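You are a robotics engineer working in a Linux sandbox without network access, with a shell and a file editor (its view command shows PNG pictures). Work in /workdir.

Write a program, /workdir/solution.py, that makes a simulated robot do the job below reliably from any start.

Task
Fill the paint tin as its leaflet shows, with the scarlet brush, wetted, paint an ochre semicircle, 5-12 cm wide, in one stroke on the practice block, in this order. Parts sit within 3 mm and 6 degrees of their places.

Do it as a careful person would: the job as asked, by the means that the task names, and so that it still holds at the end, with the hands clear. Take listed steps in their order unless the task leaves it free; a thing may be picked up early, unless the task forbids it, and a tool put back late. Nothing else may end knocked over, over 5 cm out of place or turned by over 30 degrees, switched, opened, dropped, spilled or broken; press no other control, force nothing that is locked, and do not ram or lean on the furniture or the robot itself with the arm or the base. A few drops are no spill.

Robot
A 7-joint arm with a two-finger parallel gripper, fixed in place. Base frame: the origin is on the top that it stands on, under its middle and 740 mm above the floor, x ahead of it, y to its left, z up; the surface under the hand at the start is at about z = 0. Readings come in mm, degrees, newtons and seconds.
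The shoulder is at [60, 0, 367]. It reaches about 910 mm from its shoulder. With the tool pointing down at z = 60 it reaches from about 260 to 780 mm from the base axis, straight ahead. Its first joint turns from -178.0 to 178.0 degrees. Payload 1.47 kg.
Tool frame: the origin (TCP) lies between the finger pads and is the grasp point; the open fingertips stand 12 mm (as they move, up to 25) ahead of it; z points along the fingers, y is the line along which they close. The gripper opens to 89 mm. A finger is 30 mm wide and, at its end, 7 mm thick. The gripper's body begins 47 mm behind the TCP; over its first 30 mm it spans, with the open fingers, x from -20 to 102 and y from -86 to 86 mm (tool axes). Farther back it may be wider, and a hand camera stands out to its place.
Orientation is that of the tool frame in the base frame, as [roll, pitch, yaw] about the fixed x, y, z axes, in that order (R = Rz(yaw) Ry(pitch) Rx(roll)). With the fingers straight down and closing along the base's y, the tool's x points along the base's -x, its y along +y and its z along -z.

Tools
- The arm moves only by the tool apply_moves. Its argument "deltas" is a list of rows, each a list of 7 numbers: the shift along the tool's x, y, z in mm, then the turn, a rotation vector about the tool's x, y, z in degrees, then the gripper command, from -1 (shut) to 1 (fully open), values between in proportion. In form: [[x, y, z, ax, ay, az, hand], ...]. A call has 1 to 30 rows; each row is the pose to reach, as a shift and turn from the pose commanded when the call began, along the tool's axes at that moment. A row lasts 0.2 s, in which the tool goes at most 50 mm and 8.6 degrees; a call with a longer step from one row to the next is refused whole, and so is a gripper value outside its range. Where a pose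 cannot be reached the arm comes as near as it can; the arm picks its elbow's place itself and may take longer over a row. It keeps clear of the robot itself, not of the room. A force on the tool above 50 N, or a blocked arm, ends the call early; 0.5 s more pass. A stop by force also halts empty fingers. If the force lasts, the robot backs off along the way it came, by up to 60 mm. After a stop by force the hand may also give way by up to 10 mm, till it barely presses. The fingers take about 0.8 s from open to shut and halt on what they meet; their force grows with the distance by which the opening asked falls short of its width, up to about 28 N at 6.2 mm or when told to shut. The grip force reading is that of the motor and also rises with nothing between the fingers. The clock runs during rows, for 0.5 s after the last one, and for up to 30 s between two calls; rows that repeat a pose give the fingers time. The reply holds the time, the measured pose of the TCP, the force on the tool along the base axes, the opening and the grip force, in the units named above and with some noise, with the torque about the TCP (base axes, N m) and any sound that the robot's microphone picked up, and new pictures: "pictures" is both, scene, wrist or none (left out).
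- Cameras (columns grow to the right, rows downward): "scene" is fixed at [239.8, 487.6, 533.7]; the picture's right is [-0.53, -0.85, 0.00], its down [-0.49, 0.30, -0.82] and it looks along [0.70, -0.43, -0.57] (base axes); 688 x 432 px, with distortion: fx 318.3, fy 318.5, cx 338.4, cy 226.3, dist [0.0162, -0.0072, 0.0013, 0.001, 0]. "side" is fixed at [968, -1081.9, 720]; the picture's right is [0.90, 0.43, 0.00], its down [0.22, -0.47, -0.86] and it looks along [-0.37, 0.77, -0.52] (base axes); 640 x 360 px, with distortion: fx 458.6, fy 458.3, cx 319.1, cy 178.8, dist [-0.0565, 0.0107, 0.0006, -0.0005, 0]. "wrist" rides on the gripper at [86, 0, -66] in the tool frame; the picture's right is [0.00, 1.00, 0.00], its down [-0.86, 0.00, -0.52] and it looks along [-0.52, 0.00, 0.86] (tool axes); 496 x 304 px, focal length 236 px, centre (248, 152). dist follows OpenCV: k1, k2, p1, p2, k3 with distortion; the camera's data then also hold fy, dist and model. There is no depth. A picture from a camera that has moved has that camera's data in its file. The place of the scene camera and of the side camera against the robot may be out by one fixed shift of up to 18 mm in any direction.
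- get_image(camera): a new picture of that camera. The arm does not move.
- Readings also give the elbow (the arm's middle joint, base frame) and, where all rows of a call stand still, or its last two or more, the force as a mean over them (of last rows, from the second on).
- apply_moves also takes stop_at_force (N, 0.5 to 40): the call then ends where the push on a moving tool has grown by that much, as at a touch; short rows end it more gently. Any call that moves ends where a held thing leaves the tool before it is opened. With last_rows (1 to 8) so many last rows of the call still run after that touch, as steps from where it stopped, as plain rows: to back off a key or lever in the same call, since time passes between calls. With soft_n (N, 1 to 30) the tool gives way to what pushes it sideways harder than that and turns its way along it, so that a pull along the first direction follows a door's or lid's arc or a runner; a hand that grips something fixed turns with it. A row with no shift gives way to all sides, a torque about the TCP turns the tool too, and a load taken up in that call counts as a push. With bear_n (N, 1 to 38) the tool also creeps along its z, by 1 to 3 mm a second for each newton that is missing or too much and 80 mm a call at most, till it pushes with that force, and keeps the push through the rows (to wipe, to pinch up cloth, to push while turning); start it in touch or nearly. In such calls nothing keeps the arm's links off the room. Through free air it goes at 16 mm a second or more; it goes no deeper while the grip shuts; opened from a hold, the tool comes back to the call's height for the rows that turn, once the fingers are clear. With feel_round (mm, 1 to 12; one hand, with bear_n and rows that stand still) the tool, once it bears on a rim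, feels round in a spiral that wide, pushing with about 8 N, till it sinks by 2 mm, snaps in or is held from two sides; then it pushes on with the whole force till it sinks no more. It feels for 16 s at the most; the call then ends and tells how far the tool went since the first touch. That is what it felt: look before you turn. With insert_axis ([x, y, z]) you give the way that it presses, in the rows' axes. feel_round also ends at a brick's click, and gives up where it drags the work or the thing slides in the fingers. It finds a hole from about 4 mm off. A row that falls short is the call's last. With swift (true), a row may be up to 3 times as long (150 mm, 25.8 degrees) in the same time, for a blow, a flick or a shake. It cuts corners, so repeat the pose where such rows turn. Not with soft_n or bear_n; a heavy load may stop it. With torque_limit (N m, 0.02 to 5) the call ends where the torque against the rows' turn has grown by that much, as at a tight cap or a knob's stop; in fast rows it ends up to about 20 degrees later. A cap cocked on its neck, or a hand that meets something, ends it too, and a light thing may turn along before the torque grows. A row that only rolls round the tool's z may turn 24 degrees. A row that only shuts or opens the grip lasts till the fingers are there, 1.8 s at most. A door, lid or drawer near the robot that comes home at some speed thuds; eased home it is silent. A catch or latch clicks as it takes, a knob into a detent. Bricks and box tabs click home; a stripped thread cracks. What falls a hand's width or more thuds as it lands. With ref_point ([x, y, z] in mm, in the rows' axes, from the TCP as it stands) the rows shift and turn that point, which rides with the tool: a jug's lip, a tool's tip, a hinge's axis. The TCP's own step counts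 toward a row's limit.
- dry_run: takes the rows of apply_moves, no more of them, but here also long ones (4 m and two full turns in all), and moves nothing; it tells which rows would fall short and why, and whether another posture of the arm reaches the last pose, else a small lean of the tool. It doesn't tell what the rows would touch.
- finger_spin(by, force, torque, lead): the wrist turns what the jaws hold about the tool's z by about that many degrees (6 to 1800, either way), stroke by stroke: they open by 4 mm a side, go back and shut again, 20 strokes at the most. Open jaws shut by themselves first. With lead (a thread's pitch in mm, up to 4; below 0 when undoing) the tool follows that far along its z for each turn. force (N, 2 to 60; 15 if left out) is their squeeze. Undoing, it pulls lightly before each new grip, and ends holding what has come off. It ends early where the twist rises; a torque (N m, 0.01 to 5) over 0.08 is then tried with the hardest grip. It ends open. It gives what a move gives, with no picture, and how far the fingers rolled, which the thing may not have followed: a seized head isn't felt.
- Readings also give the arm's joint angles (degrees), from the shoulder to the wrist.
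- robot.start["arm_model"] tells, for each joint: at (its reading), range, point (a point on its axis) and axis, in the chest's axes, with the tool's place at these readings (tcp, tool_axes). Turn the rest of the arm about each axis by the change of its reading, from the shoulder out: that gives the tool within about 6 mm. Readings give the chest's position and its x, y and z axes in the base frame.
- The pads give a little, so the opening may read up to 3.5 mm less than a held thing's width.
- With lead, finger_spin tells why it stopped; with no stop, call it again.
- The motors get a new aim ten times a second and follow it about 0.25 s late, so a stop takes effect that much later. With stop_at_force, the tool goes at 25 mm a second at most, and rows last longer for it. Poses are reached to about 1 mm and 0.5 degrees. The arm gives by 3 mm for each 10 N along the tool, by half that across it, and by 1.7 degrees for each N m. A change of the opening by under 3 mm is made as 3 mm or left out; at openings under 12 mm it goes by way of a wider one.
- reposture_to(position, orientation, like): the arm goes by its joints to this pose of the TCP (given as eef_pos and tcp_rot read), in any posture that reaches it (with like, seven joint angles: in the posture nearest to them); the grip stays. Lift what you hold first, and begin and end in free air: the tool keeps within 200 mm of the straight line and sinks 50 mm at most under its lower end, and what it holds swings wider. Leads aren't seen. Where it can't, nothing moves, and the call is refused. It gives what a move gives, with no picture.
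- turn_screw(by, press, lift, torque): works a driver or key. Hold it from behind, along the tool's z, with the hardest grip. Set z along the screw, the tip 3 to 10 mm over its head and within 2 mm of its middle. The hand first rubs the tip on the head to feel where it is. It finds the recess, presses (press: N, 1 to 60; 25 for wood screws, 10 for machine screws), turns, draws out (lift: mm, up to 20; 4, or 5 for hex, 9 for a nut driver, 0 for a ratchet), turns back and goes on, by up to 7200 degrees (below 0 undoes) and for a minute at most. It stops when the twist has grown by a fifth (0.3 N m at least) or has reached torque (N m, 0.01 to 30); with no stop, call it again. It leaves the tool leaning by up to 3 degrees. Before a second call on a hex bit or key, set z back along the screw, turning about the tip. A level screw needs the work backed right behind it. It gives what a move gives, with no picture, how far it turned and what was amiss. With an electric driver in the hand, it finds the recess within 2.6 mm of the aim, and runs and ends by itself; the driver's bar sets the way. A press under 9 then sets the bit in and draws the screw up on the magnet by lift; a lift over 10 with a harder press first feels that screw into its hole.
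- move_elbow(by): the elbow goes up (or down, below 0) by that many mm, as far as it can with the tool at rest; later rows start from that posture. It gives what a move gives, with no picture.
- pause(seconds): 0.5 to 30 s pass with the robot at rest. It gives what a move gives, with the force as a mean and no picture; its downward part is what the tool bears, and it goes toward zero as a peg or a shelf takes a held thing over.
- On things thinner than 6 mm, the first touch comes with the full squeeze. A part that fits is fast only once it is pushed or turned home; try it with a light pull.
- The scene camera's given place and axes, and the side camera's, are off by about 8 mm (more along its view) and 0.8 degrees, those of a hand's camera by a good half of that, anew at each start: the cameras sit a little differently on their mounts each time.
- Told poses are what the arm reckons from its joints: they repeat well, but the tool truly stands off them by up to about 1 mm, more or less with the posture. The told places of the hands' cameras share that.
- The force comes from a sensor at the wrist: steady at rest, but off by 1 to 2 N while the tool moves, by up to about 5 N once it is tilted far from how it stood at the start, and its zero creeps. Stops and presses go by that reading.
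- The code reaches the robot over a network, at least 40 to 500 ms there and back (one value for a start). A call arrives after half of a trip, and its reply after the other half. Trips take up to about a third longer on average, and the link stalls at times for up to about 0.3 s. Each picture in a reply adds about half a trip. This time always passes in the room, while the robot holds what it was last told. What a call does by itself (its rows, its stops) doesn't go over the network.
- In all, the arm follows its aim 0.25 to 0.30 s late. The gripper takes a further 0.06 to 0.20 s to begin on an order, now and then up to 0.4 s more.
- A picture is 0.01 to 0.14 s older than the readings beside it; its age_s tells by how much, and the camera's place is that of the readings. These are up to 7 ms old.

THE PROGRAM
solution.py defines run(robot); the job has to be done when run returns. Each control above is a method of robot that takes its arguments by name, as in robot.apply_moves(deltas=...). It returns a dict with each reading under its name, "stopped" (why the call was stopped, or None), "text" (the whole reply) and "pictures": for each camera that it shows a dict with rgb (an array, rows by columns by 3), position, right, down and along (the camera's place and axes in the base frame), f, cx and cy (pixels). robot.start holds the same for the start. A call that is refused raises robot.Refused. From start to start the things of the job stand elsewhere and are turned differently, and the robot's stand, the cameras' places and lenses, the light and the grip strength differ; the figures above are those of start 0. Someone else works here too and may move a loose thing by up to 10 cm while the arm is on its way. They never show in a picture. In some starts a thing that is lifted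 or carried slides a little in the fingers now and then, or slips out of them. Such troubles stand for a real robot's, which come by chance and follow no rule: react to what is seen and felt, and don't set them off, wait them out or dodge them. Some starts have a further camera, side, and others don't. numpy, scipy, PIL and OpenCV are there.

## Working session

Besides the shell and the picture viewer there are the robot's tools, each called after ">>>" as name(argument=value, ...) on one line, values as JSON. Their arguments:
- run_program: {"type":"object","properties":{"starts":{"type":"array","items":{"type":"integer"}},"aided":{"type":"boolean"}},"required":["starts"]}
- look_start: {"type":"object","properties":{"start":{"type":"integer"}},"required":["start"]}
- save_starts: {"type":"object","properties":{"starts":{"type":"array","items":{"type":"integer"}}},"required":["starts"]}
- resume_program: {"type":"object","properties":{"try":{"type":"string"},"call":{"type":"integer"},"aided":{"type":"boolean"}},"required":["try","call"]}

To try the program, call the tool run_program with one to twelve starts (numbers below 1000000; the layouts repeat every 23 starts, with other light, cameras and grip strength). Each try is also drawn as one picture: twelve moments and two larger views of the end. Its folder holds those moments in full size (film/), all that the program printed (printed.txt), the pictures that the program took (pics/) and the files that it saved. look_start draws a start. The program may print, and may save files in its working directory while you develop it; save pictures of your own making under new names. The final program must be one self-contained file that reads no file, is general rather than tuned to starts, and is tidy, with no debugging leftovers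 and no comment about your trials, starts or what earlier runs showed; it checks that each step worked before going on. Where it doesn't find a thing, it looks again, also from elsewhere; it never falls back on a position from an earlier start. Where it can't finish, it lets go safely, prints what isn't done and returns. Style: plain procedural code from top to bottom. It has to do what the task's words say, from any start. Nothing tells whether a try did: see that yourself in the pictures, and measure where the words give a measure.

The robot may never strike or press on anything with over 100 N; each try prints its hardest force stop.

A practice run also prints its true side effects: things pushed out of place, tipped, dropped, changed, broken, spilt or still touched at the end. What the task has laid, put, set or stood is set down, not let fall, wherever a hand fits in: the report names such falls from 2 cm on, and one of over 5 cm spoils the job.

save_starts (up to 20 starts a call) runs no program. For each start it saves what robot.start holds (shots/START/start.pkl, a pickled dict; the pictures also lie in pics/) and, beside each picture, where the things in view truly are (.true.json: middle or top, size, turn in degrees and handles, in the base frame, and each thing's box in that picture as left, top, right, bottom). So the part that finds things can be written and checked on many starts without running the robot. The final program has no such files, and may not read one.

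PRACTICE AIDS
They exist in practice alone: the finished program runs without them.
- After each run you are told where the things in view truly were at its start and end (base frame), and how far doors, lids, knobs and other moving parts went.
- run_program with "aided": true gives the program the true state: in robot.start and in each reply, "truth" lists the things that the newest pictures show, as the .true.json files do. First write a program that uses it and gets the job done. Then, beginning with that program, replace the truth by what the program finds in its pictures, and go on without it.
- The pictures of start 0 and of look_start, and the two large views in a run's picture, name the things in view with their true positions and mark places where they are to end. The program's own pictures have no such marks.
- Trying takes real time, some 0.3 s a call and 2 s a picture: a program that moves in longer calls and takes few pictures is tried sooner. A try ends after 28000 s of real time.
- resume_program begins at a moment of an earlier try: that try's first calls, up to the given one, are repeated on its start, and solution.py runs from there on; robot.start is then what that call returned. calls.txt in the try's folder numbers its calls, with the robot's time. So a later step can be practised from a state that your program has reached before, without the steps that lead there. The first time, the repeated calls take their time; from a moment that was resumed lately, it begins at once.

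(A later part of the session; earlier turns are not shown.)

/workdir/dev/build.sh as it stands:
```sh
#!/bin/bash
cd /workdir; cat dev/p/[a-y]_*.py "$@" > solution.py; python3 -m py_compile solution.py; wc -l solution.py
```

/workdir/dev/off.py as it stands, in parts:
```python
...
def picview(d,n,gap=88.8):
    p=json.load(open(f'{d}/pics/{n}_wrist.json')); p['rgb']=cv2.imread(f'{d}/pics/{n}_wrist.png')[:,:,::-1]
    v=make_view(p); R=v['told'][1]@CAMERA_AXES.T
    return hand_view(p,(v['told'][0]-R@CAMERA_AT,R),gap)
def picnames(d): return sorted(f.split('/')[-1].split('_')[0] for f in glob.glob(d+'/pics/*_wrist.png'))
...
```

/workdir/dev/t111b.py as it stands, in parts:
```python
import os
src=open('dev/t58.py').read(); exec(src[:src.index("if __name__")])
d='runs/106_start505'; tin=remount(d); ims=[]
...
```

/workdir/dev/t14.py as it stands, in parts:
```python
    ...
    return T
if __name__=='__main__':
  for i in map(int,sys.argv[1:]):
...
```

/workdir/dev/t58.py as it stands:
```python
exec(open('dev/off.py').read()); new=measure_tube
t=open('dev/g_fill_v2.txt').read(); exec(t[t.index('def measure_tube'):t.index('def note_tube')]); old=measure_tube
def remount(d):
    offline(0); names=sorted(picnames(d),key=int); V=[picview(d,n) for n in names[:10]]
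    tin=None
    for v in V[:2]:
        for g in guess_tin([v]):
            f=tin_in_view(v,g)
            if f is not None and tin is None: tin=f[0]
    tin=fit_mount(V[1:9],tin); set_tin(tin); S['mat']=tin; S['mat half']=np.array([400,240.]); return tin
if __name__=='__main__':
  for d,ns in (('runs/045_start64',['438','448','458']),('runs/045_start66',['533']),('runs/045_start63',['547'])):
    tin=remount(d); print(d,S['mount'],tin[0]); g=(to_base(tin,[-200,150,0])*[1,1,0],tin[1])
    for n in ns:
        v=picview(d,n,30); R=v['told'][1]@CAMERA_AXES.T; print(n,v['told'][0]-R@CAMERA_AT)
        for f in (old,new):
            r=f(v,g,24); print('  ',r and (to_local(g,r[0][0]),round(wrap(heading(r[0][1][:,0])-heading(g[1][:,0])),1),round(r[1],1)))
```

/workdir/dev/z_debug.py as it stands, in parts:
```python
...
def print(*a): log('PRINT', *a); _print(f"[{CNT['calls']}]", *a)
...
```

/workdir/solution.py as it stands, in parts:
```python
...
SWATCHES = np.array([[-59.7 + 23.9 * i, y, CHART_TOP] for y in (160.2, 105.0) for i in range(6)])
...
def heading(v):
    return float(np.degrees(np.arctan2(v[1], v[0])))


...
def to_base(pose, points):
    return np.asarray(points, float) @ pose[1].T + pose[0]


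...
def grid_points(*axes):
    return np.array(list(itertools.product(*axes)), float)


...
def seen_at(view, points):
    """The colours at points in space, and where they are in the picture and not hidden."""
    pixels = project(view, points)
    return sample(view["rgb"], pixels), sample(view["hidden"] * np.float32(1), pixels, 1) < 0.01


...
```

```bash
cd /workdir && dev/build.sh && cp solution.py dev/sol_v13.py; cut -c1-200 /tmp/a.txt; pgrep -af t14.py; cat > dev/t115b.py <<'EOF'
import os
src=open('dev/t58.py').read(); exec(src[:src.index("if __name__")])
hue=lambda c: heading([c[0]-(c[1]+c[2])/2,0.866*(c[1]-c[2])])
for n,fig in ((195,(228,141,42)),(503,(234,145,33)),(197,(207,143,39)),(198,(173,119,30))):
    d=f'runs/106_start{n}'; names=sorted(picnames(d),key=int); tin=remount(d); C=[]
    for nm in names[1:9]:
        v=picview(d,nm); C.append([np.median(seen_at(v,to_base(tin,SWATCHES[k]+grid_points((-3,0,3),(-8,0,8),(0,))))[0],axis=0) for k in (1,2)])
    C=np.median(C,axis=0); print(n,'figure',round(hue(fig)),'ochre swatch',round(hue(C[0])),'orange swatch',round(hue(C[1])))
EOF
python3 dev/t115b.py
```

```text
2331 solution.py
0 28 92 0:t0 g[90, -20, 0, -4, 0] l-20 c6 | 1:t0 g[270, -20, 0, -4, 0] l-20 c5 | 4:t0 g[270, -10, 0, 0, 1] l-10 c5 | 9:t0 g[0, 0, 0, -12, 4] l0 c5 | 10:t0 g[180, 0, 0, -8, 4] l0 c4 | 11:t0 g[270, 0, 0
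1 30 87 1:t0 g[90, -20, 0, -4, 0] l-20 c8 | 4:t0 g[180, -30, 0, -8, 1] l-30 c8 | 9:t45 g[90, -70, 24, -8, 5] l-40 c20 | 10:t27 g[90, -10, 0, 0, 1] l-10 c4
2 32 104 0:t0 g[0, 0, 0, -16, 4] l0 c7 | 1:t0 g[270, -10, 0, 4, 1] l-10 c5 | 2:t28 g[90, 50, 0, 4, -3] l35 c7 | 4:t0 g[180, -20, 0, -8, 2] l-20 c6 | 5:t29 g[270, -10, 0, 0, 1] l-10 c4 | 7:t0 g[90, -10
3 17 94 1:t23 g[90, 10, 0, 0, 1] l10 c4 | 3:t0 g[180, 20, 0, 8, 2] l20 c6 | 6:t0 g[90, 10, 0, -4, 1] l10 c6 | 7:t0 g[180, 20, 0, 8, 2] l20 c6 | 11:t46 g[270, -60, 0, -8, 4] l-45 c8
4 19 110 0:t0 g[90, 30, 0, 8, 1] l30 c8 | 5:t0 g[270, 40, 0, 8, -1] l40 c11 | 6:t0 g[270, 20, 0, 4, 0] l20 c6 | 7:t90 g[0, 90, -12, 8, 3] l50 c19 | 10:t27 g[90, -10, 0, 0, 1] l-10 c4
5 27 117 0:t0 g[180, -20, 0, -8, 2] l-20 c6 | 1:t0 g[90, 10, 0, 0, 1] l10 c3 | 2:t46 g[90, 80, 0, 12, 6] l50 c12 | 3:t0 g[90, 30, 0, 8, 1] l30 c8 | 6:t0 g[0, 20, 0, 8, 2] l20 c6 | 7:t0 g[0, 0, 0, 4, 4
6 8 87 1:t90 g[180, -40, 0, 8, 4] l-10 c10 | 3:t0 g[0, 10, 0, 4, 2] l10 c5 | 6:t0 g[270, 10, 0, 0, 1] l10 c4
7 26 93 4:t0 g[270, -10, 0, 4, 1] l-10 c4 | 7:t0 g[90, 0, 0, 0, 4] l0 c5 | 8:t0 g[90, 0, 0, 4, 4] l0 c2 | 9:t0 g[270, -30, 0, -12, 3] l-30 c8 | 10:t0 g[180, 0, 0, -12, 4] l0 c5 | 11:t34 g[270, -40, 0,
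8 13 88 1:t0 g[270, 10, 0, 0, 1] l10 c4 | 3:t0 g[0, 10, 0, 4, 2] l10 c5 | 8:t0 g[90, 0, 0, 4, 4] l0 c3 | 10:t0 g[90, 10, 0, 0, 1] l10 c4
9 7 80 4:t24 g[90, -10, 0, 0, 1] l-10 c4 | 6:t0 g[90, -10, 0, 0, 1] l-10 c4
10 22 111 0:t0 g[180, 10, 0, 4, 2] l10 c5 | 2:t0 g[90, 0, 0, 0, 4] l0 c2 | 3:t0 g[90, 10, 0, 0, 1] l10 c3 | 4:t41 g[90, 10, 0, 0, 1] l10 c5 | 5:t26 g[270, -10, 0, 0, 1] l-10 c4 | 6:t0 g[0, 30, 0, 8, 1
11 17 95 0:t0 g[90, 10, 0, 0, 1] l10 c4 | 3:t0 g[180, 10, 0, 4, 2] l10 c6 | 4:t33 g[270, 0, 0, 0, 4] l0 c4 | 5:t0 g[90, -20, 0, -4, 0] l-20 c6 | 10:t0 g[90, 10, 0, 0, 1] l10 c4
195 figure 32 ochre swatch 37 orange swatch 23
503 figure 34 ochre swatch 34 orange swatch 19
197 figure 38 ochre swatch 37 orange swatch 20
198 figure 38 ochre swatch 39 orange swatch 22
```

```bash
cd /workdir && cmp solution.py dev/sol_v13.py && echo same && wc -l solution.py && python3 -c "import ast;ast.parse(open('solution.py').read())" && grep -n "open(\|imwrite\|truth\|DEBUG\|pickle" solution.py | head; tail -90 solution.py
```

```text
same
2331 solution.py

def semicircle_shows():
    """Look at the last figure on the block. Its two ends may overlap."""
    place, start = list(S["figures"].items())[-1]
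    set_opening(89)
    view = find_again("block", 230)
    points = level_grid(paper_frame(place), (-42, -30), (42, 30), 0, 1)
    rgb, visible = seen_at(view, points)
    return is_one_line(rgb, ~visible | (np.linalg.norm(points - start, axis=2) < 17))


def paint():
    """One try at the semicircle, on a blank place of the block: True once it shows there."""
    if S["figures"] and semicircle_shows():
        return True
    find_again("block", 230)
    find_again("cup", 190)
    if not put_brush_away():
        return False
    take_brush(painting_grips())
    steepen_brush()
    wet_brush()
    take_up_paint()
    make_stroke()
    return_brush()
    return semicircle_shows()

# ---------------------------------------------------------------- the job

def set_up(robot):
    S.clear()
    S.update({"robot": robot, "now": robot.start, "grip": 1.0, "load": None, "held": None, "way out": None,
              "boxes": {}, "packed": {}, "hands": {}, "mount": np.zeros(6), "gain": 1.0, "edges": pan_edges(),
              "seated": set(), "pans": [], "failed grips": [], "failed searches": 0, "figures": {},
              "numbers": itertools.count(), "chance": np.random.default_rng(0)})
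    learn_arm(robot.start)
    stand_obstacles()


def get_bearings():
    """Find the tin, settle the camera's mounting on it, and go over the bench round it."""
    set_tin(find_tin())
    room_obstacles()
    set_tin(calibrate(S["tin"]))
    room_obstacles()
    S["survey"] = views = survey(300)
    find_mat(views)
    for name in THINGS:
        frame = S["tin"][0] * [1, 1, 0], S["tin"][1]
        pose = locate_thing(name, views, frame, 450) or locate_thing(name, survey(240), frame, 450)
        if pose is None:
            raise Trouble(f"the {name} was not found")
        set_thing(name, pose)
    for name in RESTS:
        note_rests(name)
    S["tube level"], S["brush home"] = TUBE_LEVEL, S["brush"]
    keep_above(CLUTTER_TOP)
    examine_spots(loose_spots(views), lambda: len(S["pans"]) == len(NAMES))
    return True


def stand_clear():
    withdraw()
    for height in (150, 80, 40):
        p, R = tool_pose()
        q = follow_poses(joints(), [(p + UP * height * t, R) for t in (0.3, 0.6, 1)], opening(), ("clutter",))
        if q is not None:
            move_by(UP * height)
            return


def run(robot):
    set_up(robot)
    steps = [("finding the things", get_bearings, 2)]
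    steps += [(f"the {name} pan", fill_well, 24, i) for i, name in enumerate(NAMES)]
    steps += [("the tube", stow_tube, 12), ("the semicircle", paint, 6), ("putting the brush back", put_brush_away, 4)]
    for done, (_, *step) in enumerate(steps):
        if not keep_trying(*step):
            print("Not done: " + ", ".join(name for name, *_ in steps[done:]))
            break
    else:
        print("The tin is filled and the semicircle is painted.")
    try:
        if S["held"] is not None:
            recover()
        if S["held"] is not None:
            set_down_here()
        stand_clear()
    except Trouble as trouble:
        print(f"The hand could not be moved clear: {trouble}")
```

>>> run_program(starts=[506,507,508,509,510,511,512,513,514,515,516,517])

```text
start 506: the program ran to its end; ended at 997 s after 481 calls; force stops 0; side effects: none; picture: runs/108_start506/film.png
truly, at the start (base frame, mm): studio paint tin middle [501.0, -149.0, 17.0], turned -45.0 degrees; lemon yellow whole pan middle [238.0, 6.0, 18.0], turned -120.0 degrees; yellow ochre whole pan middle [226.0, 84.0, 18.0], turned 141.0 degrees; orange whole pan middle [423.0, 45.0, 18.0], turned -73.0 degrees; cadmium red whole pan middle [348.0, 174.0, 18.0], turned 84.0 degrees; rose whole pan middle [233.0, -52.0, 6.0], turned 75.0 degrees; violet whole pan middle [253.0, -119.0, 6.0], turned -110.0 degrees; cobalt blue whole pan middle [371.0, 127.0, 18.0], turned -123.0 degrees; turquoise whole pan middle [346.0, -29.0, 18.0], turned -84.0 degrees; sap green whole pan middle [408.0, -73.0, 18.0], turned -130.0 degrees; burnt umber whole pan middle [418.0, -207.0, 6.0], turned 23.0 degrees; lamp black whole pan middle [482.0, -267.0, 6.0], turned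 -143.0 degrees; chinese white whole pan middle [644.0, 14.0, 18.0], turned 107.0 degrees; travel brush tube middle [468.0, 99.0, 24.0], turned -45.0 degrees; scarlet brush middle [759.0, -281.0, 27.0], turned 135.0 degrees; practice block middle [638.0, -302.0, 16.0], turned -45.0 degrees
truly, at the end (base frame, mm): studio paint tin middle [501.0, -149.0, 17.0], turned -45.0 degrees; lemon yellow whole pan middle [484.0, -81.0, 22.0], turned -45.0 degrees; yellow ochre whole pan middle [502.0, -99.0, 22.0], turned -45.0 degrees; orange whole pan middle [517.0, -115.0, 22.0], turned -45.0 degrees; cadmium red whole pan middle [534.0, -132.0, 22.0], turned -45.0 degrees; rose whole pan middle [552.0, -150.0, 22.0], turned -45.0 degrees; violet whole pan middle [568.0, -166.0, 22.0], turned -45.0 degrees; cobalt blue whole pan middle [452.0, -114.0, 22.0], turned -45.0 degrees; turquoise whole pan middle [468.0, -131.0, 22.0], turned -45.0 degrees; sap green whole pan middle [485.0, -148.0, 22.0], turned -45.0 degrees; burnt umber whole pan middle [502.0, -165.0, 22.0], turned -45.0 degrees; lamp black whole pan middle [519.0, -182.0, 22.0], turned -44.0 degrees; chinese white whole pan middle [536.0, -198.0, 22.0], turned -45.0 degrees; travel brush tube middle [468.0, -182.0, 21.0], turned -45.0 degrees; scarlet brush middle [757.0, -281.0, 27.0], turned 137.0 degrees; practice block middle [638.0, -302.0, 16.0], turned -45.0 degrees
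The tin is filled and the semicircle is painted.

start 507: the program ran to its end; ended at 1064 s after 504 calls; force stops 0; side effects: none; picture: runs/108_start507/film.png
truly, at the start (base frame, mm): studio paint tin middle [490.0, 230.0, 17.0], turned 0.0 degrees; lemon yellow whole pan middle [285.0, 69.0, 6.0], turned 3.0 degrees; yellow ochre whole pan middle [175.0, 28.0, 6.0], turned -94.0 degrees; orange whole pan middle [516.0, 447.0, 18.0], turned -37.0 degrees; cadmium red whole pan middle [254.0, 426.0, 18.0], turned -70.0 degrees; rose whole pan middle [158.0, 193.0, 18.0], turned 166.0 degrees; violet whole pan middle [276.0, 250.0, 18.0], turned -150.0 degrees; cobalt blue whole pan middle [190.0, 420.0, 18.0], turned -53.0 degrees; turquoise whole pan middle [224.0, 256.0, 18.0], turned 140.0 degrees; sap green whole pan middle [363.0, 257.0, 18.0], turned 170.0 degrees; burnt umber whole pan middle [191.0, 138.0, 14.0], turned 6.0 degrees; lamp black whole pan middle [509.0, 129.0, 12.0], turned -28.0 degrees; chinese white whole pan middle [373.0, 408.0, 18.0], turned 90.0 degrees; travel brush tube middle [290.0, 380.0, 24.0], turned 0.0 degrees; scarlet brush middle [765.0, 320.0, 27.0], turned 180.0 degrees; practice block middle [695.0, 220.0, 16.0], turned 0.0 degrees
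truly, at the end (base frame, mm): studio paint tin middle [490.0, 230.0, 17.0], turned 0.0 degrees; lemon yellow whole pan middle [431.0, 265.0, 22.0], turned 180.0 degrees; yellow ochre whole pan middle [455.0, 265.0, 22.0], turned -180.0 degrees; orange whole pan middle [478.0, 265.0, 22.0], turned -180.0 degrees; cadmium red whole pan middle [502.0, 265.0, 22.0], turned 180.0 degrees; rose whole pan middle [525.0, 265.0, 22.0], turned 180.0 degrees; violet whole pan middle [549.0, 265.0, 22.0], turned -180.0 degrees; cobalt blue whole pan middle [430.0, 219.0, 22.0], turned 0.0 degrees; turquoise whole pan middle [454.0, 219.0, 22.0], turned 180.0 degrees; sap green whole pan middle [478.0, 219.0, 22.0], turned 180.0 degrees; burnt umber whole pan middle [502.0, 219.0, 22.0], turned -180.0 degrees; lamp black whole pan middle [526.0, 219.0, 22.0], turned 0.0 degrees; chinese white whole pan middle [549.0, 219.0, 22.0], turned -180.0 degrees; travel brush tube middle [489.0, 184.0, 20.0], turned 0.0 degrees; scarlet brush middle [768.0, 320.0, 27.0], turned -92.0 degrees; practice block middle [695.0, 220.0, 16.0], turned 0.0 degrees
Trying again: the fingers met something on the way down
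Trying again: the pan did not show as it was
Trying again: the fingers did not shut on the thing
The tin is filled and the semicircle is painted.

start 508: the program ran to its end; ended at 1420 s after 667 calls; force stops 0; side effects: none; picture: runs/108_start508/film.png
truly, at the start (base frame, mm): studio paint tin middle [490.0, 230.0, 17.0], turned 0.0 degrees; lemon yellow whole pan middle [389.0, 127.0, 6.0], turned 126.0 degrees; yellow ochre whole pan middle [165.0, 206.0, 18.0], turned 116.0 degrees; orange whole pan middle [450.0, 475.0, 13.0], turned -22.0 degrees; cadmium red whole pan middle [193.0, 417.0, 18.0], turned 153.0 degrees; rose whole pan middle [169.0, 153.0, 18.0], turned -171.0 degrees; violet whole pan middle [568.0, 135.0, 13.0], turned 155.0 degrees; cobalt blue whole pan middle [245.0, 424.0, 18.0], turned -46.0 degrees; turquoise whole pan middle [119.0, 257.0, 18.0], turned -43.0 degrees; sap green whole pan middle [236.0, 217.0, 18.0], turned 142.0 degrees; burnt umber whole pan middle [297.0, 122.0, 10.0], turned 122.0 degrees; lamp black whole pan middle [235.0, 134.0, 13.0], turned 141.0 degrees; chinese white whole pan middle [367.0, 345.0, 18.0], turned -120.0 degrees; travel brush tube middle [290.0, 380.0, 24.0], turned 0.0 degrees; scarlet brush middle [765.0, 320.0, 27.0], turned 180.0 degrees; practice block middle [695.0, 220.0, 16.0], turned 0.0 degrees
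truly, at the end (base frame, mm): studio paint tin middle [490.0, 230.0, 17.0], turned 0.0 degrees; lemon yellow whole pan middle [431.0, 267.0, 22.0], turned -180.0 degrees; yellow ochre whole pan middle [454.0, 266.0, 22.0], turned 0.0 degrees; orange whole pan middle [478.0, 267.0, 22.0], turned 0.0 degrees; cadmium red whole pan middle [501.0, 267.0, 22.0], turned 0.0 degrees; rose whole pan middle [525.0, 267.0, 22.0], turned -180.0 degrees; violet whole pan middle [549.0, 267.0, 22.0], turned -180.0 degrees; cobalt blue whole pan middle [430.0, 221.0, 22.0], turned -180.0 degrees; turquoise whole pan middle [454.0, 221.0, 22.0], turned 0.0 degrees; sap green whole pan middle [477.0, 221.0, 22.0], turned -180.0 degrees; burnt umber whole pan middle [501.0, 221.0, 22.0], turned 0.0 degrees; lamp black whole pan middle [525.0, 221.0, 22.0], turned 0.0 degrees; chinese white whole pan middle [549.0, 221.0, 22.0], turned -180.0 degrees; travel brush tube middle [489.0, 183.0, 20.0], turned 0.0 degrees; scarlet brush middle [767.0, 320.0, 27.0], turned 180.0 degrees; practice block middle [695.0, 220.0, 16.0], turned 0.0 degrees
Trying again: the fingers met something on the way down
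Trying again: the arm stopped on its way (the held thing left the tool; the commanded pose is now the measured one)
Trying again: the pan did not show as it was
Trying again: the pan did not show as it was
The tin is filled and the semicircle is painted.

start 509: the program ran to its end; ended at 1074 s after 501 calls; force stops 0; side effects: none; picture: runs/108_start509/film.png
truly, at the start (base frame, mm): studio paint tin middle [230.0, 360.0, 17.0], turned -90.0 degrees; lemon yellow whole pan middle [247.0, 553.0, 18.0], turned 79.0 degrees; yellow ochre whole pan middle [129.0, 636.0, 11.0], turned 50.0 degrees; orange whole pan middle [454.0, 579.0, 18.0], turned 126.0 degrees; cadmium red whole pan middle [281.0, 724.0, 18.0], turned -98.0 degrees; rose whole pan middle [63.0, 560.0, 6.0], turned 177.0 degrees; violet whole pan middle [200.0, 514.0, 18.0], turned 165.0 degrees; cobalt blue whole pan middle [331.0, 706.0, 18.0], turned 2.0 degrees; turquoise whole pan middle [222.0, 743.0, 18.0], turned -116.0 degrees; sap green whole pan middle [150.0, 493.0, 18.0], turned -147.0 degrees; burnt umber whole pan middle [200.0, 678.0, 18.0], turned 47.0 degrees; lamp black whole pan middle [127.0, 692.0, 6.0], turned 170.0 degrees; chinese white whole pan middle [469.0, 382.0, 16.0], turned -119.0 degrees; travel brush tube middle [380.0, 560.0, 24.0], turned -90.0 degrees; scarlet brush middle [320.0, 85.0, 27.0], turned 90.0 degrees; practice block middle [220.0, 155.0, 16.0], turned -90.0 degrees
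truly, at the end (base frame, mm): studio paint tin middle [230.0, 360.0, 17.0], turned -90.0 degrees; lemon yellow whole pan middle [265.0, 419.0, 22.0], turned 90.0 degrees; yellow ochre whole pan middle [265.0, 396.0, 22.0], turned 90.0 degrees; orange whole pan middle [265.0, 371.0, 22.0], turned 90.0 degrees; cadmium red whole pan middle [265.0, 347.0, 22.0], turned 90.0 degrees; rose whole pan middle [265.0, 324.0, 22.0], turned 90.0 degrees; violet whole pan middle [265.0, 300.0, 22.0], turned 90.0 degrees; cobalt blue whole pan middle [220.0, 420.0, 22.0], turned -89.0 degrees; turquoise whole pan middle [220.0, 396.0, 22.0], turned -90.0 degrees; sap green whole pan middle [220.0, 372.0, 22.0], turned -90.0 degrees; burnt umber whole pan middle [219.0, 348.0, 22.0], turned 90.0 degrees; lamp black whole pan middle [219.0, 323.0, 22.0], turned -90.0 degrees; chinese white whole pan middle [219.0, 300.0, 22.0], turned 90.0 degrees; travel brush tube middle [184.0, 359.0, 21.0], turned -90.0 degrees; scarlet brush middle [319.0, 85.0, 27.0], turned 89.0 degrees; practice block middle [220.0, 155.0, 16.0], turned -90.0 degrees
Trying again: the fingers did not shut on the thing
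The tin is filled and the semicircle is painted.

start 510: the program ran to its end; ended at 1087 s after 500 calls; force stops 0; side effects: none; picture: runs/108_start510/film.png
truly, at the start (base frame, mm): studio paint tin middle [227.0, 415.0, 17.0], turned -91.0 degrees; lemon yellow whole pan middle [150.0, 785.0, 18.0], turned 30.0 degrees; yellow ochre whole pan middle [212.0, 551.0, 18.0], turned 108.0 degrees; orange whole pan middle [431.0, 302.0, 18.0], turned -9.0 degrees; cadmium red whole pan middle [276.0, 562.0, 18.0], turned 91.0 degrees; rose whole pan middle [147.0, 558.0, 18.0], turned 40.0 degrees; violet whole pan middle [253.0, 784.0, 18.0], turned -153.0 degrees; cobalt blue whole pan middle [416.0, 664.0, 18.0], turned 107.0 degrees; turquoise whole pan middle [130.0, 707.0, 10.0], turned 166.0 degrees; sap green whole pan middle [244.0, 687.0, 18.0], turned 178.0 degrees; burnt umber whole pan middle [224.0, 600.0, 18.0], turned -64.0 degrees; lamp black whole pan middle [131.0, 502.0, 12.0], turned -51.0 degrees; chinese white whole pan middle [447.0, 559.0, 18.0], turned -12.0 degrees; travel brush tube middle [380.0, 613.0, 24.0], turned -91.0 degrees; scarlet brush middle [313.0, 139.0, 27.0], turned 89.0 degrees; practice block middle [214.0, 210.0, 16.0], turned -91.0 degrees
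truly, at the end (base frame, mm): studio paint tin middle [227.0, 414.0, 17.0], turned -91.0 degrees; lemon yellow whole pan middle [263.0, 473.0, 22.0], turned 89.0 degrees; yellow ochre whole pan middle [263.0, 450.0, 22.0], turned 89.0 degrees; orange whole pan middle [263.0, 425.0, 22.0], turned 89.0 degrees; cadmium red whole pan middle [262.0, 401.0, 22.0], turned -91.0 degrees; rose whole pan middle [262.0, 378.0, 22.0], turned -91.0 degrees; violet whole pan middle [262.0, 354.0, 22.0], turned -90.0 degrees; cobalt blue whole pan middle [217.0, 473.0, 22.0], turned -91.0 degrees; turquoise whole pan middle [217.0, 450.0, 22.0], turned 89.0 degrees; sap green whole pan middle [217.0, 426.0, 22.0], turned -91.0 degrees; burnt umber whole pan middle [216.0, 402.0, 22.0], turned 89.0 degrees; lamp black whole pan middle [216.0, 378.0, 22.0], turned -91.0 degrees; chinese white whole pan middle [216.0, 354.0, 22.0], turned 89.0 degrees; travel brush tube middle [180.0, 415.0, 21.0], turned -91.0 degrees; scarlet brush middle [311.0, 137.0, 27.0], turned 89.0 degrees; practice block middle [214.0, 210.0, 16.0], turned -91.0 degrees
The tin is filled and the semicircle is painted.

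start 511: the program ran to its end; ended at 1182 s after 554 calls; force stops 0; side effects: none; picture: runs/108_start511/film.png
truly, at the start (base frame, mm): studio paint tin middle [230.0, 360.0, 17.0], turned -90.0 degrees; lemon yellow whole pan middle [251.0, 739.0, 18.0], turned 38.0 degrees; yellow ochre whole pan middle [154.0, 731.0, 18.0], turned 0.0 degrees; orange whole pan middle [469.0, 553.0, 16.0], turned -110.0 degrees; cadmium red whole pan middle [377.0, 730.0, 18.0], turned -1.0 degrees; rose whole pan middle [242.0, 632.0, 18.0], turned -14.0 degrees; violet whole pan middle [259.0, 516.0, 18.0], turned -14.0 degrees; cobalt blue whole pan middle [330.0, 724.0, 18.0], turned 67.0 degrees; turquoise whole pan middle [131.0, 684.0, 6.0], turned 175.0 degrees; sap green whole pan middle [129.0, 611.0, 12.0], turned 66.0 degrees; burnt umber whole pan middle [104.0, 542.0, 6.0], turned -125.0 degrees; lamp black whole pan middle [135.0, 415.0, 13.0], turned -83.0 degrees; chinese white whole pan middle [405.0, 475.0, 18.0], turned -86.0 degrees; travel brush tube middle [380.0, 560.0, 24.0], turned -90.0 degrees; scarlet brush middle [320.0, 85.0, 27.0], turned 90.0 degrees; practice block middle [220.0, 155.0, 16.0], turned -90.0 degrees
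truly, at the end (base frame, mm): studio paint tin middle [230.0, 360.0, 17.0], turned -90.0 degrees; lemon yellow whole pan middle [266.0, 420.0, 22.0], turned -90.0 degrees; yellow ochre whole pan middle [266.0, 396.0, 22.0], turned -90.0 degrees; orange whole pan middle [267.0, 372.0, 22.0], turned -90.0 degrees; cadmium red whole pan middle [267.0, 348.0, 22.0], turned -90.0 degrees; rose whole pan middle [267.0, 325.0, 22.0], turned -90.0 degrees; violet whole pan middle [267.0, 300.0, 22.0], turned -89.0 degrees; cobalt blue whole pan middle [220.0, 420.0, 22.0], turned 90.0 degrees; turquoise whole pan middle [220.0, 395.0, 22.0], turned -90.0 degrees; sap green whole pan middle [221.0, 372.0, 22.0], turned 90.0 degrees; burnt umber whole pan middle [221.0, 348.0, 22.0], turned 90.0 degrees; lamp black whole pan middle [221.0, 324.0, 22.0], turned -90.0 degrees; chinese white whole pan middle [221.0, 300.0, 22.0], turned -90.0 degrees; travel brush tube middle [185.0, 359.0, 21.0], turned -90.0 degrees; scarlet brush middle [320.0, 85.0, 27.0], turned 89.0 degrees; practice block middle [220.0, 155.0, 16.0], turned -90.0 degrees
Trying again: the thing slipped out of the fingers
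Trying again: the pan did not show as it was
The tin is filled and the semicircle is painted.

start 512: the program ran to its end; ended at 913 s after 506 calls; force stops 0; side effects: none; picture: runs/108_start512/film.png
truly, at the start (base frame, mm): studio paint tin middle [429.0, 81.0, 17.0], turned -134.0 degrees; lemon yellow whole pan middle [584.0, 229.0, 18.0], turned 117.0 degrees; yellow ochre whole pan middle [404.0, 208.0, 10.0], turned -54.0 degrees; orange whole pan middle [667.0, 13.0, 18.0], turned -162.0 degrees; cadmium red whole pan middle [766.0, 237.0, 18.0], turned 23.0 degrees; rose whole pan middle [565.0, 276.0, 18.0], turned 74.0 degrees; violet whole pan middle [391.0, 416.0, 6.0], turned -81.0 degrees; cobalt blue whole pan middle [762.0, 127.0, 18.0], turned 119.0 degrees; turquoise whole pan middle [460.0, 274.0, 6.0], turned -47.0 degrees; sap green whole pan middle [522.0, 191.0, 18.0], turned -131.0 degrees; burnt umber whole pan middle [642.0, 351.0, 18.0], turned 94.0 degrees; lamp black whole pan middle [585.0, 323.0, 18.0], turned 103.0 degrees; chinese white whole pan middle [645.0, 138.0, 18.0], turned 146.0 degrees; travel brush tube middle [677.0, 120.0, 24.0], turned -134.0 degrees; scarlet brush middle [303.0, -179.0, 27.0], turned 46.0 degrees; practice block middle [280.0, -59.0, 16.0], turned -134.0 degrees
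truly, at the end (base frame, mm): studio paint tin middle [430.0, 81.0, 17.0], turned -134.0 degrees; lemon yellow whole pan middle [497.0, 99.0, 22.0], turned 47.0 degrees; yellow ochre whole pan middle [481.0, 81.0, 22.0], turned -134.0 degrees; orange whole pan middle [464.0, 64.0, 22.0], turned -134.0 degrees; cadmium red whole pan middle [448.0, 47.0, 22.0], turned -134.0 degrees; rose whole pan middle [431.0, 30.0, 22.0], turned 45.0 degrees; violet whole pan middle [415.0, 13.0, 22.0], turned -134.0 degrees; cobalt blue whole pan middle [464.0, 130.0, 22.0], turned 46.0 degrees; turquoise whole pan middle [448.0, 113.0, 22.0], turned -135.0 degrees; sap green whole pan middle [432.0, 96.0, 22.0], turned -134.0 degrees; burnt umber whole pan middle [415.0, 79.0, 22.0], turned -135.0 degrees; lamp black whole pan middle [398.0, 62.0, 22.0], turned 46.0 degrees; chinese white whole pan middle [381.0, 44.0, 22.0], turned -134.0 degrees; travel brush tube middle [396.0, 113.0, 20.0], turned -134.0 degrees; scarlet brush middle [303.0, -180.0, 27.0], turned 44.0 degrees; practice block middle [280.0, -59.0, 16.0], turned -134.0 degrees
Trying again: it did not go into its place
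The tin is filled and the semicircle is painted.

start 513: the program ran to its end; ended at 1122 s after 473 calls; force stops 0; side effects: none; picture: runs/108_start513/film.png
truly, at the start (base frame, mm): studio paint tin middle [490.0, 230.0, 17.0], turned 0.0 degrees; lemon yellow whole pan middle [270.0, 94.0, 6.0], turned 146.0 degrees; yellow ochre whole pan middle [231.0, 245.0, 18.0], turned -6.0 degrees; orange whole pan middle [550.0, 456.0, 18.0], turned 172.0 degrees; cadmium red whole pan middle [99.0, 302.0, 18.0], turned -133.0 degrees; rose whole pan middle [130.0, 235.0, 18.0], turned -179.0 degrees; violet whole pan middle [328.0, 232.0, 18.0], turned -49.0 degrees; cobalt blue whole pan middle [124.0, 383.0, 18.0], turned 116.0 degrees; turquoise whole pan middle [208.0, 159.0, 18.0], turned -116.0 degrees; sap green whole pan middle [394.0, 128.0, 6.0], turned -166.0 degrees; burnt umber whole pan middle [181.0, 6.0, 6.0], turned 122.0 degrees; lamp black whole pan middle [346.0, 129.0, 6.0], turned -112.0 degrees; chinese white whole pan middle [278.0, 474.0, 13.0], turned 1.0 degrees; travel brush tube middle [290.0, 380.0, 24.0], turned 0.0 degrees; scarlet brush middle [765.0, 320.0, 27.0], turned 180.0 degrees; practice block middle [695.0, 220.0, 16.0], turned 0.0 degrees
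truly, at the end (base frame, mm): studio paint tin middle [490.0, 230.0, 17.0], turned 0.0 degrees; lemon yellow whole pan middle [431.0, 266.0, 22.0], turned 179.0 degrees; yellow ochre whole pan middle [454.0, 266.0, 22.0], turned 0.0 degrees; orange whole pan middle [478.0, 266.0, 22.0], turned 180.0 degrees; cadmium red whole pan middle [502.0, 266.0, 22.0], turned 1.0 degrees; rose whole pan middle [526.0, 266.0, 22.0], turned -180.0 degrees; violet whole pan middle [549.0, 266.0, 22.0], turned 0.0 degrees; cobalt blue whole pan middle [431.0, 220.0, 22.0], turned 180.0 degrees; turquoise whole pan middle [455.0, 220.0, 22.0], turned 180.0 degrees; sap green whole pan middle [478.0, 220.0, 22.0], turned 0.0 degrees; burnt umber whole pan middle [503.0, 220.0, 22.0], turned 180.0 degrees; lamp black whole pan middle [526.0, 220.0, 22.0], turned 180.0 degrees; chinese white whole pan middle [550.0, 220.0, 22.0], turned -180.0 degrees; travel brush tube middle [490.0, 184.0, 20.0], turned 0.0 degrees; scarlet brush middle [768.0, 319.0, 27.0], turned 180.0 degrees; practice block middle [695.0, 220.0, 16.0], turned 0.0 degrees
The tin is filled and the semicircle is painted.

start 514: the program ran to its end; ended at 982 s after 459 calls; force stops 0; side effects: none; picture: runs/108_start514/film.png
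truly, at the start (base frame, mm): studio paint tin middle [423.0, 85.0, 17.0], turned -136.0 degrees; lemon yellow whole pan middle [437.0, 427.0, 6.0], turned 162.0 degrees; yellow ochre whole pan middle [674.0, 398.0, 18.0], turned 101.0 degrees; orange whole pan middle [648.0, 163.0, 18.0], turned 66.0 degrees; cadmium red whole pan middle [753.0, 228.0, 18.0], turned 7.0 degrees; rose whole pan middle [427.0, 368.0, 6.0], turned 51.0 degrees; violet whole pan middle [225.0, 142.0, 6.0], turned 143.0 degrees; cobalt blue whole pan middle [676.0, 250.0, 18.0], turned 151.0 degrees; turquoise whole pan middle [643.0, 350.0, 18.0], turned -146.0 degrees; sap green whole pan middle [414.0, 218.0, 6.0], turned 54.0 degrees; burnt umber whole pan middle [494.0, 468.0, 6.0], turned -148.0 degrees; lamp black whole pan middle [712.0, 347.0, 18.0], turned -98.0 degrees; chinese white whole pan middle [515.0, -120.0, 18.0], turned 88.0 degrees; travel brush tube middle [671.0, 116.0, 24.0], turned -136.0 degrees; scarlet brush middle [288.0, -171.0, 27.0], turned 44.0 degrees; practice block middle [269.0, -51.0, 16.0], turned -136.0 degrees
truly, at the end (base frame, mm): studio paint tin middle [422.0, 84.0, 17.0], turned -136.0 degrees; lemon yellow whole pan middle [490.0, 99.0, 22.0], turned 44.0 degrees; yellow ochre whole pan middle [473.0, 82.0, 22.0], turned -136.0 degrees; orange whole pan middle [456.0, 67.0, 22.0], turned 45.0 degrees; cadmium red whole pan middle [438.0, 49.0, 22.0], turned -136.0 degrees; rose whole pan middle [421.0, 33.0, 22.0], turned -136.0 degrees; violet whole pan middle [404.0, 17.0, 22.0], turned 44.0 degrees; cobalt blue whole pan middle [458.0, 132.0, 22.0], turned -136.0 degrees; turquoise whole pan middle [441.0, 116.0, 22.0],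 turned -136.0 degrees; sap green whole pan middle [424.0, 99.0, 22.0], turned 44.0 degrees; burnt umber whole pan middle [407.0, 83.0, 22.0], turned 44.0 degrees; lamp black whole pan middle [389.0, 66.0, 22.0], turned 44.0 degrees; chinese white whole pan middle [373.0, 50.0, 22.0], turned 44.0 degrees; travel brush tube middle [390.0, 118.0, 21.0], turned -136.0 degrees; scarlet brush middle [287.0, -173.0, 27.0], turned 43.0 degrees; practice block middle [269.0, -51.0, 16.0], turned -136.0 degrees
The tin is filled and the semicircle is painted.

start 515: the program ran to its end; ended at 1058 s after 478 calls; force stops 0; side effects: none; picture: runs/108_start515/film.png
truly, at the start (base frame, mm): studio paint tin middle [230.0, 310.0, 17.0], turned -90.0 degrees; lemon yellow whole pan middle [154.0, 492.0, 18.0], turned -86.0 degrees; yellow ochre whole pan middle [205.0, 689.0, 18.0], turned -49.0 degrees; orange whole pan middle [452.0, 306.0, 18.0], turned -17.0 degrees; cadmium red whole pan middle [343.0, 601.0, 18.0], turned -24.0 degrees; rose whole pan middle [131.0, 641.0, 12.0], turned -126.0 degrees; violet whole pan middle [251.0, 442.0, 18.0], turned -94.0 degrees; cobalt blue whole pan middle [301.0, 680.0, 18.0], turned -172.0 degrees; turquoise whole pan middle [86.0, 504.0, 6.0], turned -45.0 degrees; sap green whole pan middle [219.0, 524.0, 18.0], turned -82.0 degrees; burnt umber whole pan middle [256.0, 672.0, 18.0], turned 4.0 degrees; lamp black whole pan middle [245.0, 608.0, 18.0], turned -112.0 degrees; chinese white whole pan middle [429.0, 519.0, 18.0], turned -16.0 degrees; travel brush tube middle [380.0, 510.0, 24.0], turned -90.0 degrees; scarlet brush middle [320.0, 35.0, 27.0], turned 90.0 degrees; practice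 block middle [220.0, 105.0, 16.0], turned -90.0 degrees
truly, at the end (base frame, mm): studio paint tin middle [229.0, 310.0, 17.0], turned -90.0 degrees; lemon yellow whole pan middle [265.0, 369.0, 22.0], turned -90.0 degrees; yellow ochre whole pan middle [265.0, 345.0, 22.0], turned -90.0 degrees; orange whole pan middle [265.0, 322.0, 22.0], turned -90.0 degrees; cadmium red whole pan middle [265.0, 298.0, 22.0], turned 91.0 degrees; rose whole pan middle [265.0, 274.0, 22.0], turned 90.0 degrees; violet whole pan middle [265.0, 251.0, 22.0], turned 90.0 degrees; cobalt blue whole pan middle [219.0, 369.0, 22.0], turned -90.0 degrees; turquoise whole pan middle [219.0, 345.0, 22.0], turned -90.0 degrees; sap green whole pan middle [219.0, 322.0, 22.0], turned -90.0 degrees; burnt umber whole pan middle [219.0, 298.0, 22.0], turned 91.0 degrees; lamp black whole pan middle [219.0, 275.0, 22.0], turned 90.0 degrees; chinese white whole pan middle [219.0, 250.0, 22.0], turned -89.0 degrees; travel brush tube middle [183.0, 309.0, 20.0], turned -90.0 degrees; scarlet brush middle [319.0, 37.0, 27.0], turned 93.0 degrees; practice block middle [220.0, 105.0, 16.0], turned -90.0 degrees
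Trying again: it did not go into its place
The tin is filled and the semicircle is painted.

start 516: the program ran to its end; ended at 1122 s after 522 calls; force stops 0; side effects: none; picture: runs/108_start516/film.png
truly, at the start (base frame, mm): studio paint tin middle [469.0, 195.0, 17.0], turned -136.0 degrees; lemon yellow whole pan middle [662.0, 419.0, 18.0], turned -168.0 degrees; yellow ochre whole pan middle [511.0, 460.0, 6.0], turned -31.0 degrees; orange whole pan middle [644.0, 164.0, 18.0], turned -49.0 degrees; cadmium red whole pan middle [718.0, 300.0, 18.0], turned -71.0 degrees; rose whole pan middle [550.0, 397.0, 15.0], turned 32.0 degrees; violet whole pan middle [398.0, 261.0, 12.0], turned 72.0 degrees; cobalt blue whole pan middle [805.0, 321.0, 18.0], turned -1.0 degrees; turquoise whole pan middle [555.0, 297.0, 18.0], turned 31.0 degrees; sap green whole pan middle [712.0, 456.0, 18.0], turned -3.0 degrees; burnt umber whole pan middle [575.0, 339.0, 18.0], turned -90.0 degrees; lamp black whole pan middle [509.0, 327.0, 18.0], turned -25.0 degrees; chinese white whole pan middle [731.0, 145.0, 18.0], turned -174.0 degrees; travel brush tube middle [718.0, 225.0, 24.0], turned -136.0 degrees; scarlet brush middle [332.0, -60.0, 27.0], turned 44.0 degrees; practice block middle [314.0, 61.0, 16.0], turned -136.0 degrees
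truly, at the end (base frame, mm): studio paint tin middle [470.0, 196.0, 17.0], turned -136.0 degrees; lemon yellow whole pan middle [538.0, 211.0, 22.0], turned -137.0 degrees; yellow ochre whole pan middle [521.0, 194.0, 22.0], turned -136.0 degrees; orange whole pan middle [503.0, 179.0, 22.0], turned 44.0 degrees; cadmium red whole pan middle [486.0, 162.0, 22.0], turned 44.0 degrees; rose whole pan middle [469.0, 146.0, 22.0], turned 43.0 degrees; violet whole pan middle [451.0, 128.0, 22.0], turned 44.0 degrees; cobalt blue whole pan middle [506.0, 245.0, 22.0], turned 43.0 degrees; turquoise whole pan middle [488.0, 227.0, 22.0], turned 43.0 degrees; sap green whole pan middle [472.0, 212.0, 22.0], turned -136.0 degrees; burnt umber whole pan middle [454.0, 195.0, 22.0], turned 44.0 degrees; lamp black whole pan middle [437.0, 179.0, 22.0], turned -136.0 degrees; chinese white whole pan middle [419.0, 162.0, 22.0], turned 44.0 degrees; travel brush tube middle [438.0, 230.0, 21.0], turned -136.0 degrees; scarlet brush middle [333.0, -58.0, 27.0], turned 43.0 degrees; practice block middle [314.0, 61.0, 16.0], turned -136.0 degrees
The tin is filled and the semicircle is painted.

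start 517: the program ran to its end; ended at 997 s after 519 calls; force stops 0; side effects: none; picture: runs/108_start517/film.png
truly, at the start (base frame, mm): studio paint tin middle [417.0, 92.0, 17.0], turned -135.0 degrees; lemon yellow whole pan middle [700.0, 358.0, 18.0], turned -97.0 degrees; yellow ochre whole pan middle [581.0, 257.0, 18.0], turned -102.0 degrees; orange whole pan middle [629.0, 47.0, 18.0], turned 128.0 degrees; cadmium red whole pan middle [770.0, 216.0, 18.0], turned 165.0 degrees; rose whole pan middle [475.0, 283.0, 12.0], turned 43.0 degrees; violet whole pan middle [229.0, 120.0, 6.0], turned -113.0 degrees; cobalt blue whole pan middle [716.0, 201.0, 18.0], turned -3.0 degrees; turquoise whole pan middle [676.0, 310.0, 18.0], turned -144.0 degrees; sap green whole pan middle [484.0, 417.0, 6.0], turned -18.0 degrees; burnt umber whole pan middle [413.0, 372.0, 6.0], turned -114.0 degrees; lamp black whole pan middle [665.0, 404.0, 18.0], turned -69.0 degrees; chinese white whole pan middle [629.0, 138.0, 18.0], turned -40.0 degrees; travel brush tube middle [665.0, 127.0, 24.0], turned -135.0 degrees; scarlet brush middle [286.0, -166.0, 27.0], turned 45.0 degrees; practice block middle [265.0, -46.0, 16.0], turned -135.0 degrees
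truly, at the end (base frame, mm): studio paint tin middle [418.0, 92.0, 17.0], turned -135.0 degrees; lemon yellow whole pan middle [485.0, 109.0, 22.0], turned 45.0 degrees; yellow ochre whole pan middle [468.0, 92.0, 22.0], turned -135.0 degrees; orange whole pan middle [451.0, 75.0, 22.0], turned -135.0 degrees; cadmium red whole pan middle [435.0, 58.0, 22.0], turned -135.0 degrees; rose whole pan middle [418.0, 41.0, 22.0], turned 45.0 degrees; violet whole pan middle [401.0, 24.0, 22.0], turned -135.0 degrees; cobalt blue whole pan middle [452.0, 141.0, 22.0], turned 45.0 degrees; turquoise whole pan middle [436.0, 124.0, 22.0], turned -135.0 degrees; sap green whole pan middle [419.0, 108.0, 22.0], turned 45.0 degrees; burnt umber whole pan middle [402.0, 91.0, 22.0], turned 45.0 degrees; lamp black whole pan middle [385.0, 74.0, 22.0], turned -135.0 degrees; chinese white whole pan middle [368.0, 57.0, 22.0], turned -135.0 degrees; travel brush tube middle [385.0, 125.0, 20.0], turned -135.0 degrees; scarlet brush middle [288.0, -164.0, 27.0], turned 45.0 degrees; practice block middle [265.0, -46.0, 16.0], turned -135.0 degrees
Trying again: it did not go into its place
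The tin is filled and the semicircle is painted.
```

```bash
cd /workdir && python3 dev/review.py 108; cat dev/review.py
```

```text
506 figures (w x h mm): [(75.5, 50.0)] rgb [193. 133.  43.]
507 figures (w x h mm): [(75.5, 44.5)] rgb [183. 149.  74.]
508 figures (w x h mm): [(74.5, 44.5)] rgb [188. 157.  79.]
509 figures (w x h mm): [(77.0, 49.0)] rgb [210. 144.  37.]
510 figures (w x h mm): [(76.5, 47.5)] rgb [186. 154.  83.]
511 figures (w x h mm): [(76.0, 47.0)] rgb [198. 152.  61.]
512 figures (w x h mm): [(77.5, 48.0)] rgb [208. 161.  71.]
513 figures (w x h mm): [(78.5, 46.0)] rgb [198. 157.  74.]
514 figures (w x h mm): [(78.5, 48.5)] rgb [179. 119.  26.]
515 figures (w x h mm): [(73.5, 46.5)] rgb [226. 176.  80.]
516 figures (w x h mm): [(79.5, 48.0)] rgb [201. 129.  34.]
517 figures (w x h mm): [(80.5, 47.5)] rgb [211. 138.  31.]
import os
src=open('dev/t58.py').read(); exec(src[:src.index("if __name__")])
blocks,tins=[],[]
dirs=sorted((d for r in sys.argv[1:] for d in glob.glob(f'runs/{r}*' if '_' in r else f'runs/{r}_start*')),key=lambda d:int(d.split('start')[1]))
for d in dirs:
    n=d.split('start')[1]; names=sorted(picnames(d),key=int)
    if 'Not done' in open(d+'/printed.txt').read(): print(n,'not done'); continue
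    tin=remount(d); S['figures']={}
    guess=(to_base(tin,[205,-10,0])*[1,1,0],tin[1])
    for nm in names[::-1][1:8]:
        v=picview(d,nm); blk=locate_thing('block',[v],guess,60)
        if blk is not None and seen_at(v,level_grid(blk,-BLOCK,BLOCK,PAPER_TOP,4))[1].mean()>0.9: break
    blk=(blk[0],blk[1]@about_z(180*(blk[1][:,0]@tin[1][:,0]<0)))
    im=seen_at(v,level_grid(blk,-BLOCK-8,BLOCK+8,PAPER_TOP,0.5))[0][::-1].copy()
    w=(im[...,0]-im[...,2])/(im.sum(axis=2)+30); inner=np.zeros(w.shape,bool); inner[18:-18,18:-18]=True
    m=((w>np.median(w)+0.07)&(im[...,0]>100)&inner).astype('u1'); k,lab,st,_=cv2.connectedComponentsWithStats(cv2.morphologyEx(m,cv2.MORPH_OPEN,np.ones((9,9),'u1')))
    print(n,'figures (w x h mm):',[(float(s[2]/2),float(s[3]/2)) for s in st[1:] if s[4]>1000],'rgb',np.median(im[lab==1+st[1:,4].argmax()],axis=0).round())
    cv2.putText(im,n,(5,22),0,0.8,(0,0,255),2); blocks.append(im)
    g=level_grid(tin,(-92,-72),(92,72),25,0.6); best=(-1,None)
    for nm in names[::-1][2:12]:
        v=picview(d,nm,10); c,vis=seen_at(v,g)
        q=vis.mean()+unit(v['pose'][0]-tin[0])[2]-np.linalg.norm(v['pose'][0]-tin[0])/1500
        if q>best[0]: best=(q,c)
    c=best[1][::-1].copy(); cv2.putText(c,n,(5,20),0,0.7,(255,0,0),2); tins.append(c)
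tile(blocks,4,'a'); tile(tins,5,'b')
```

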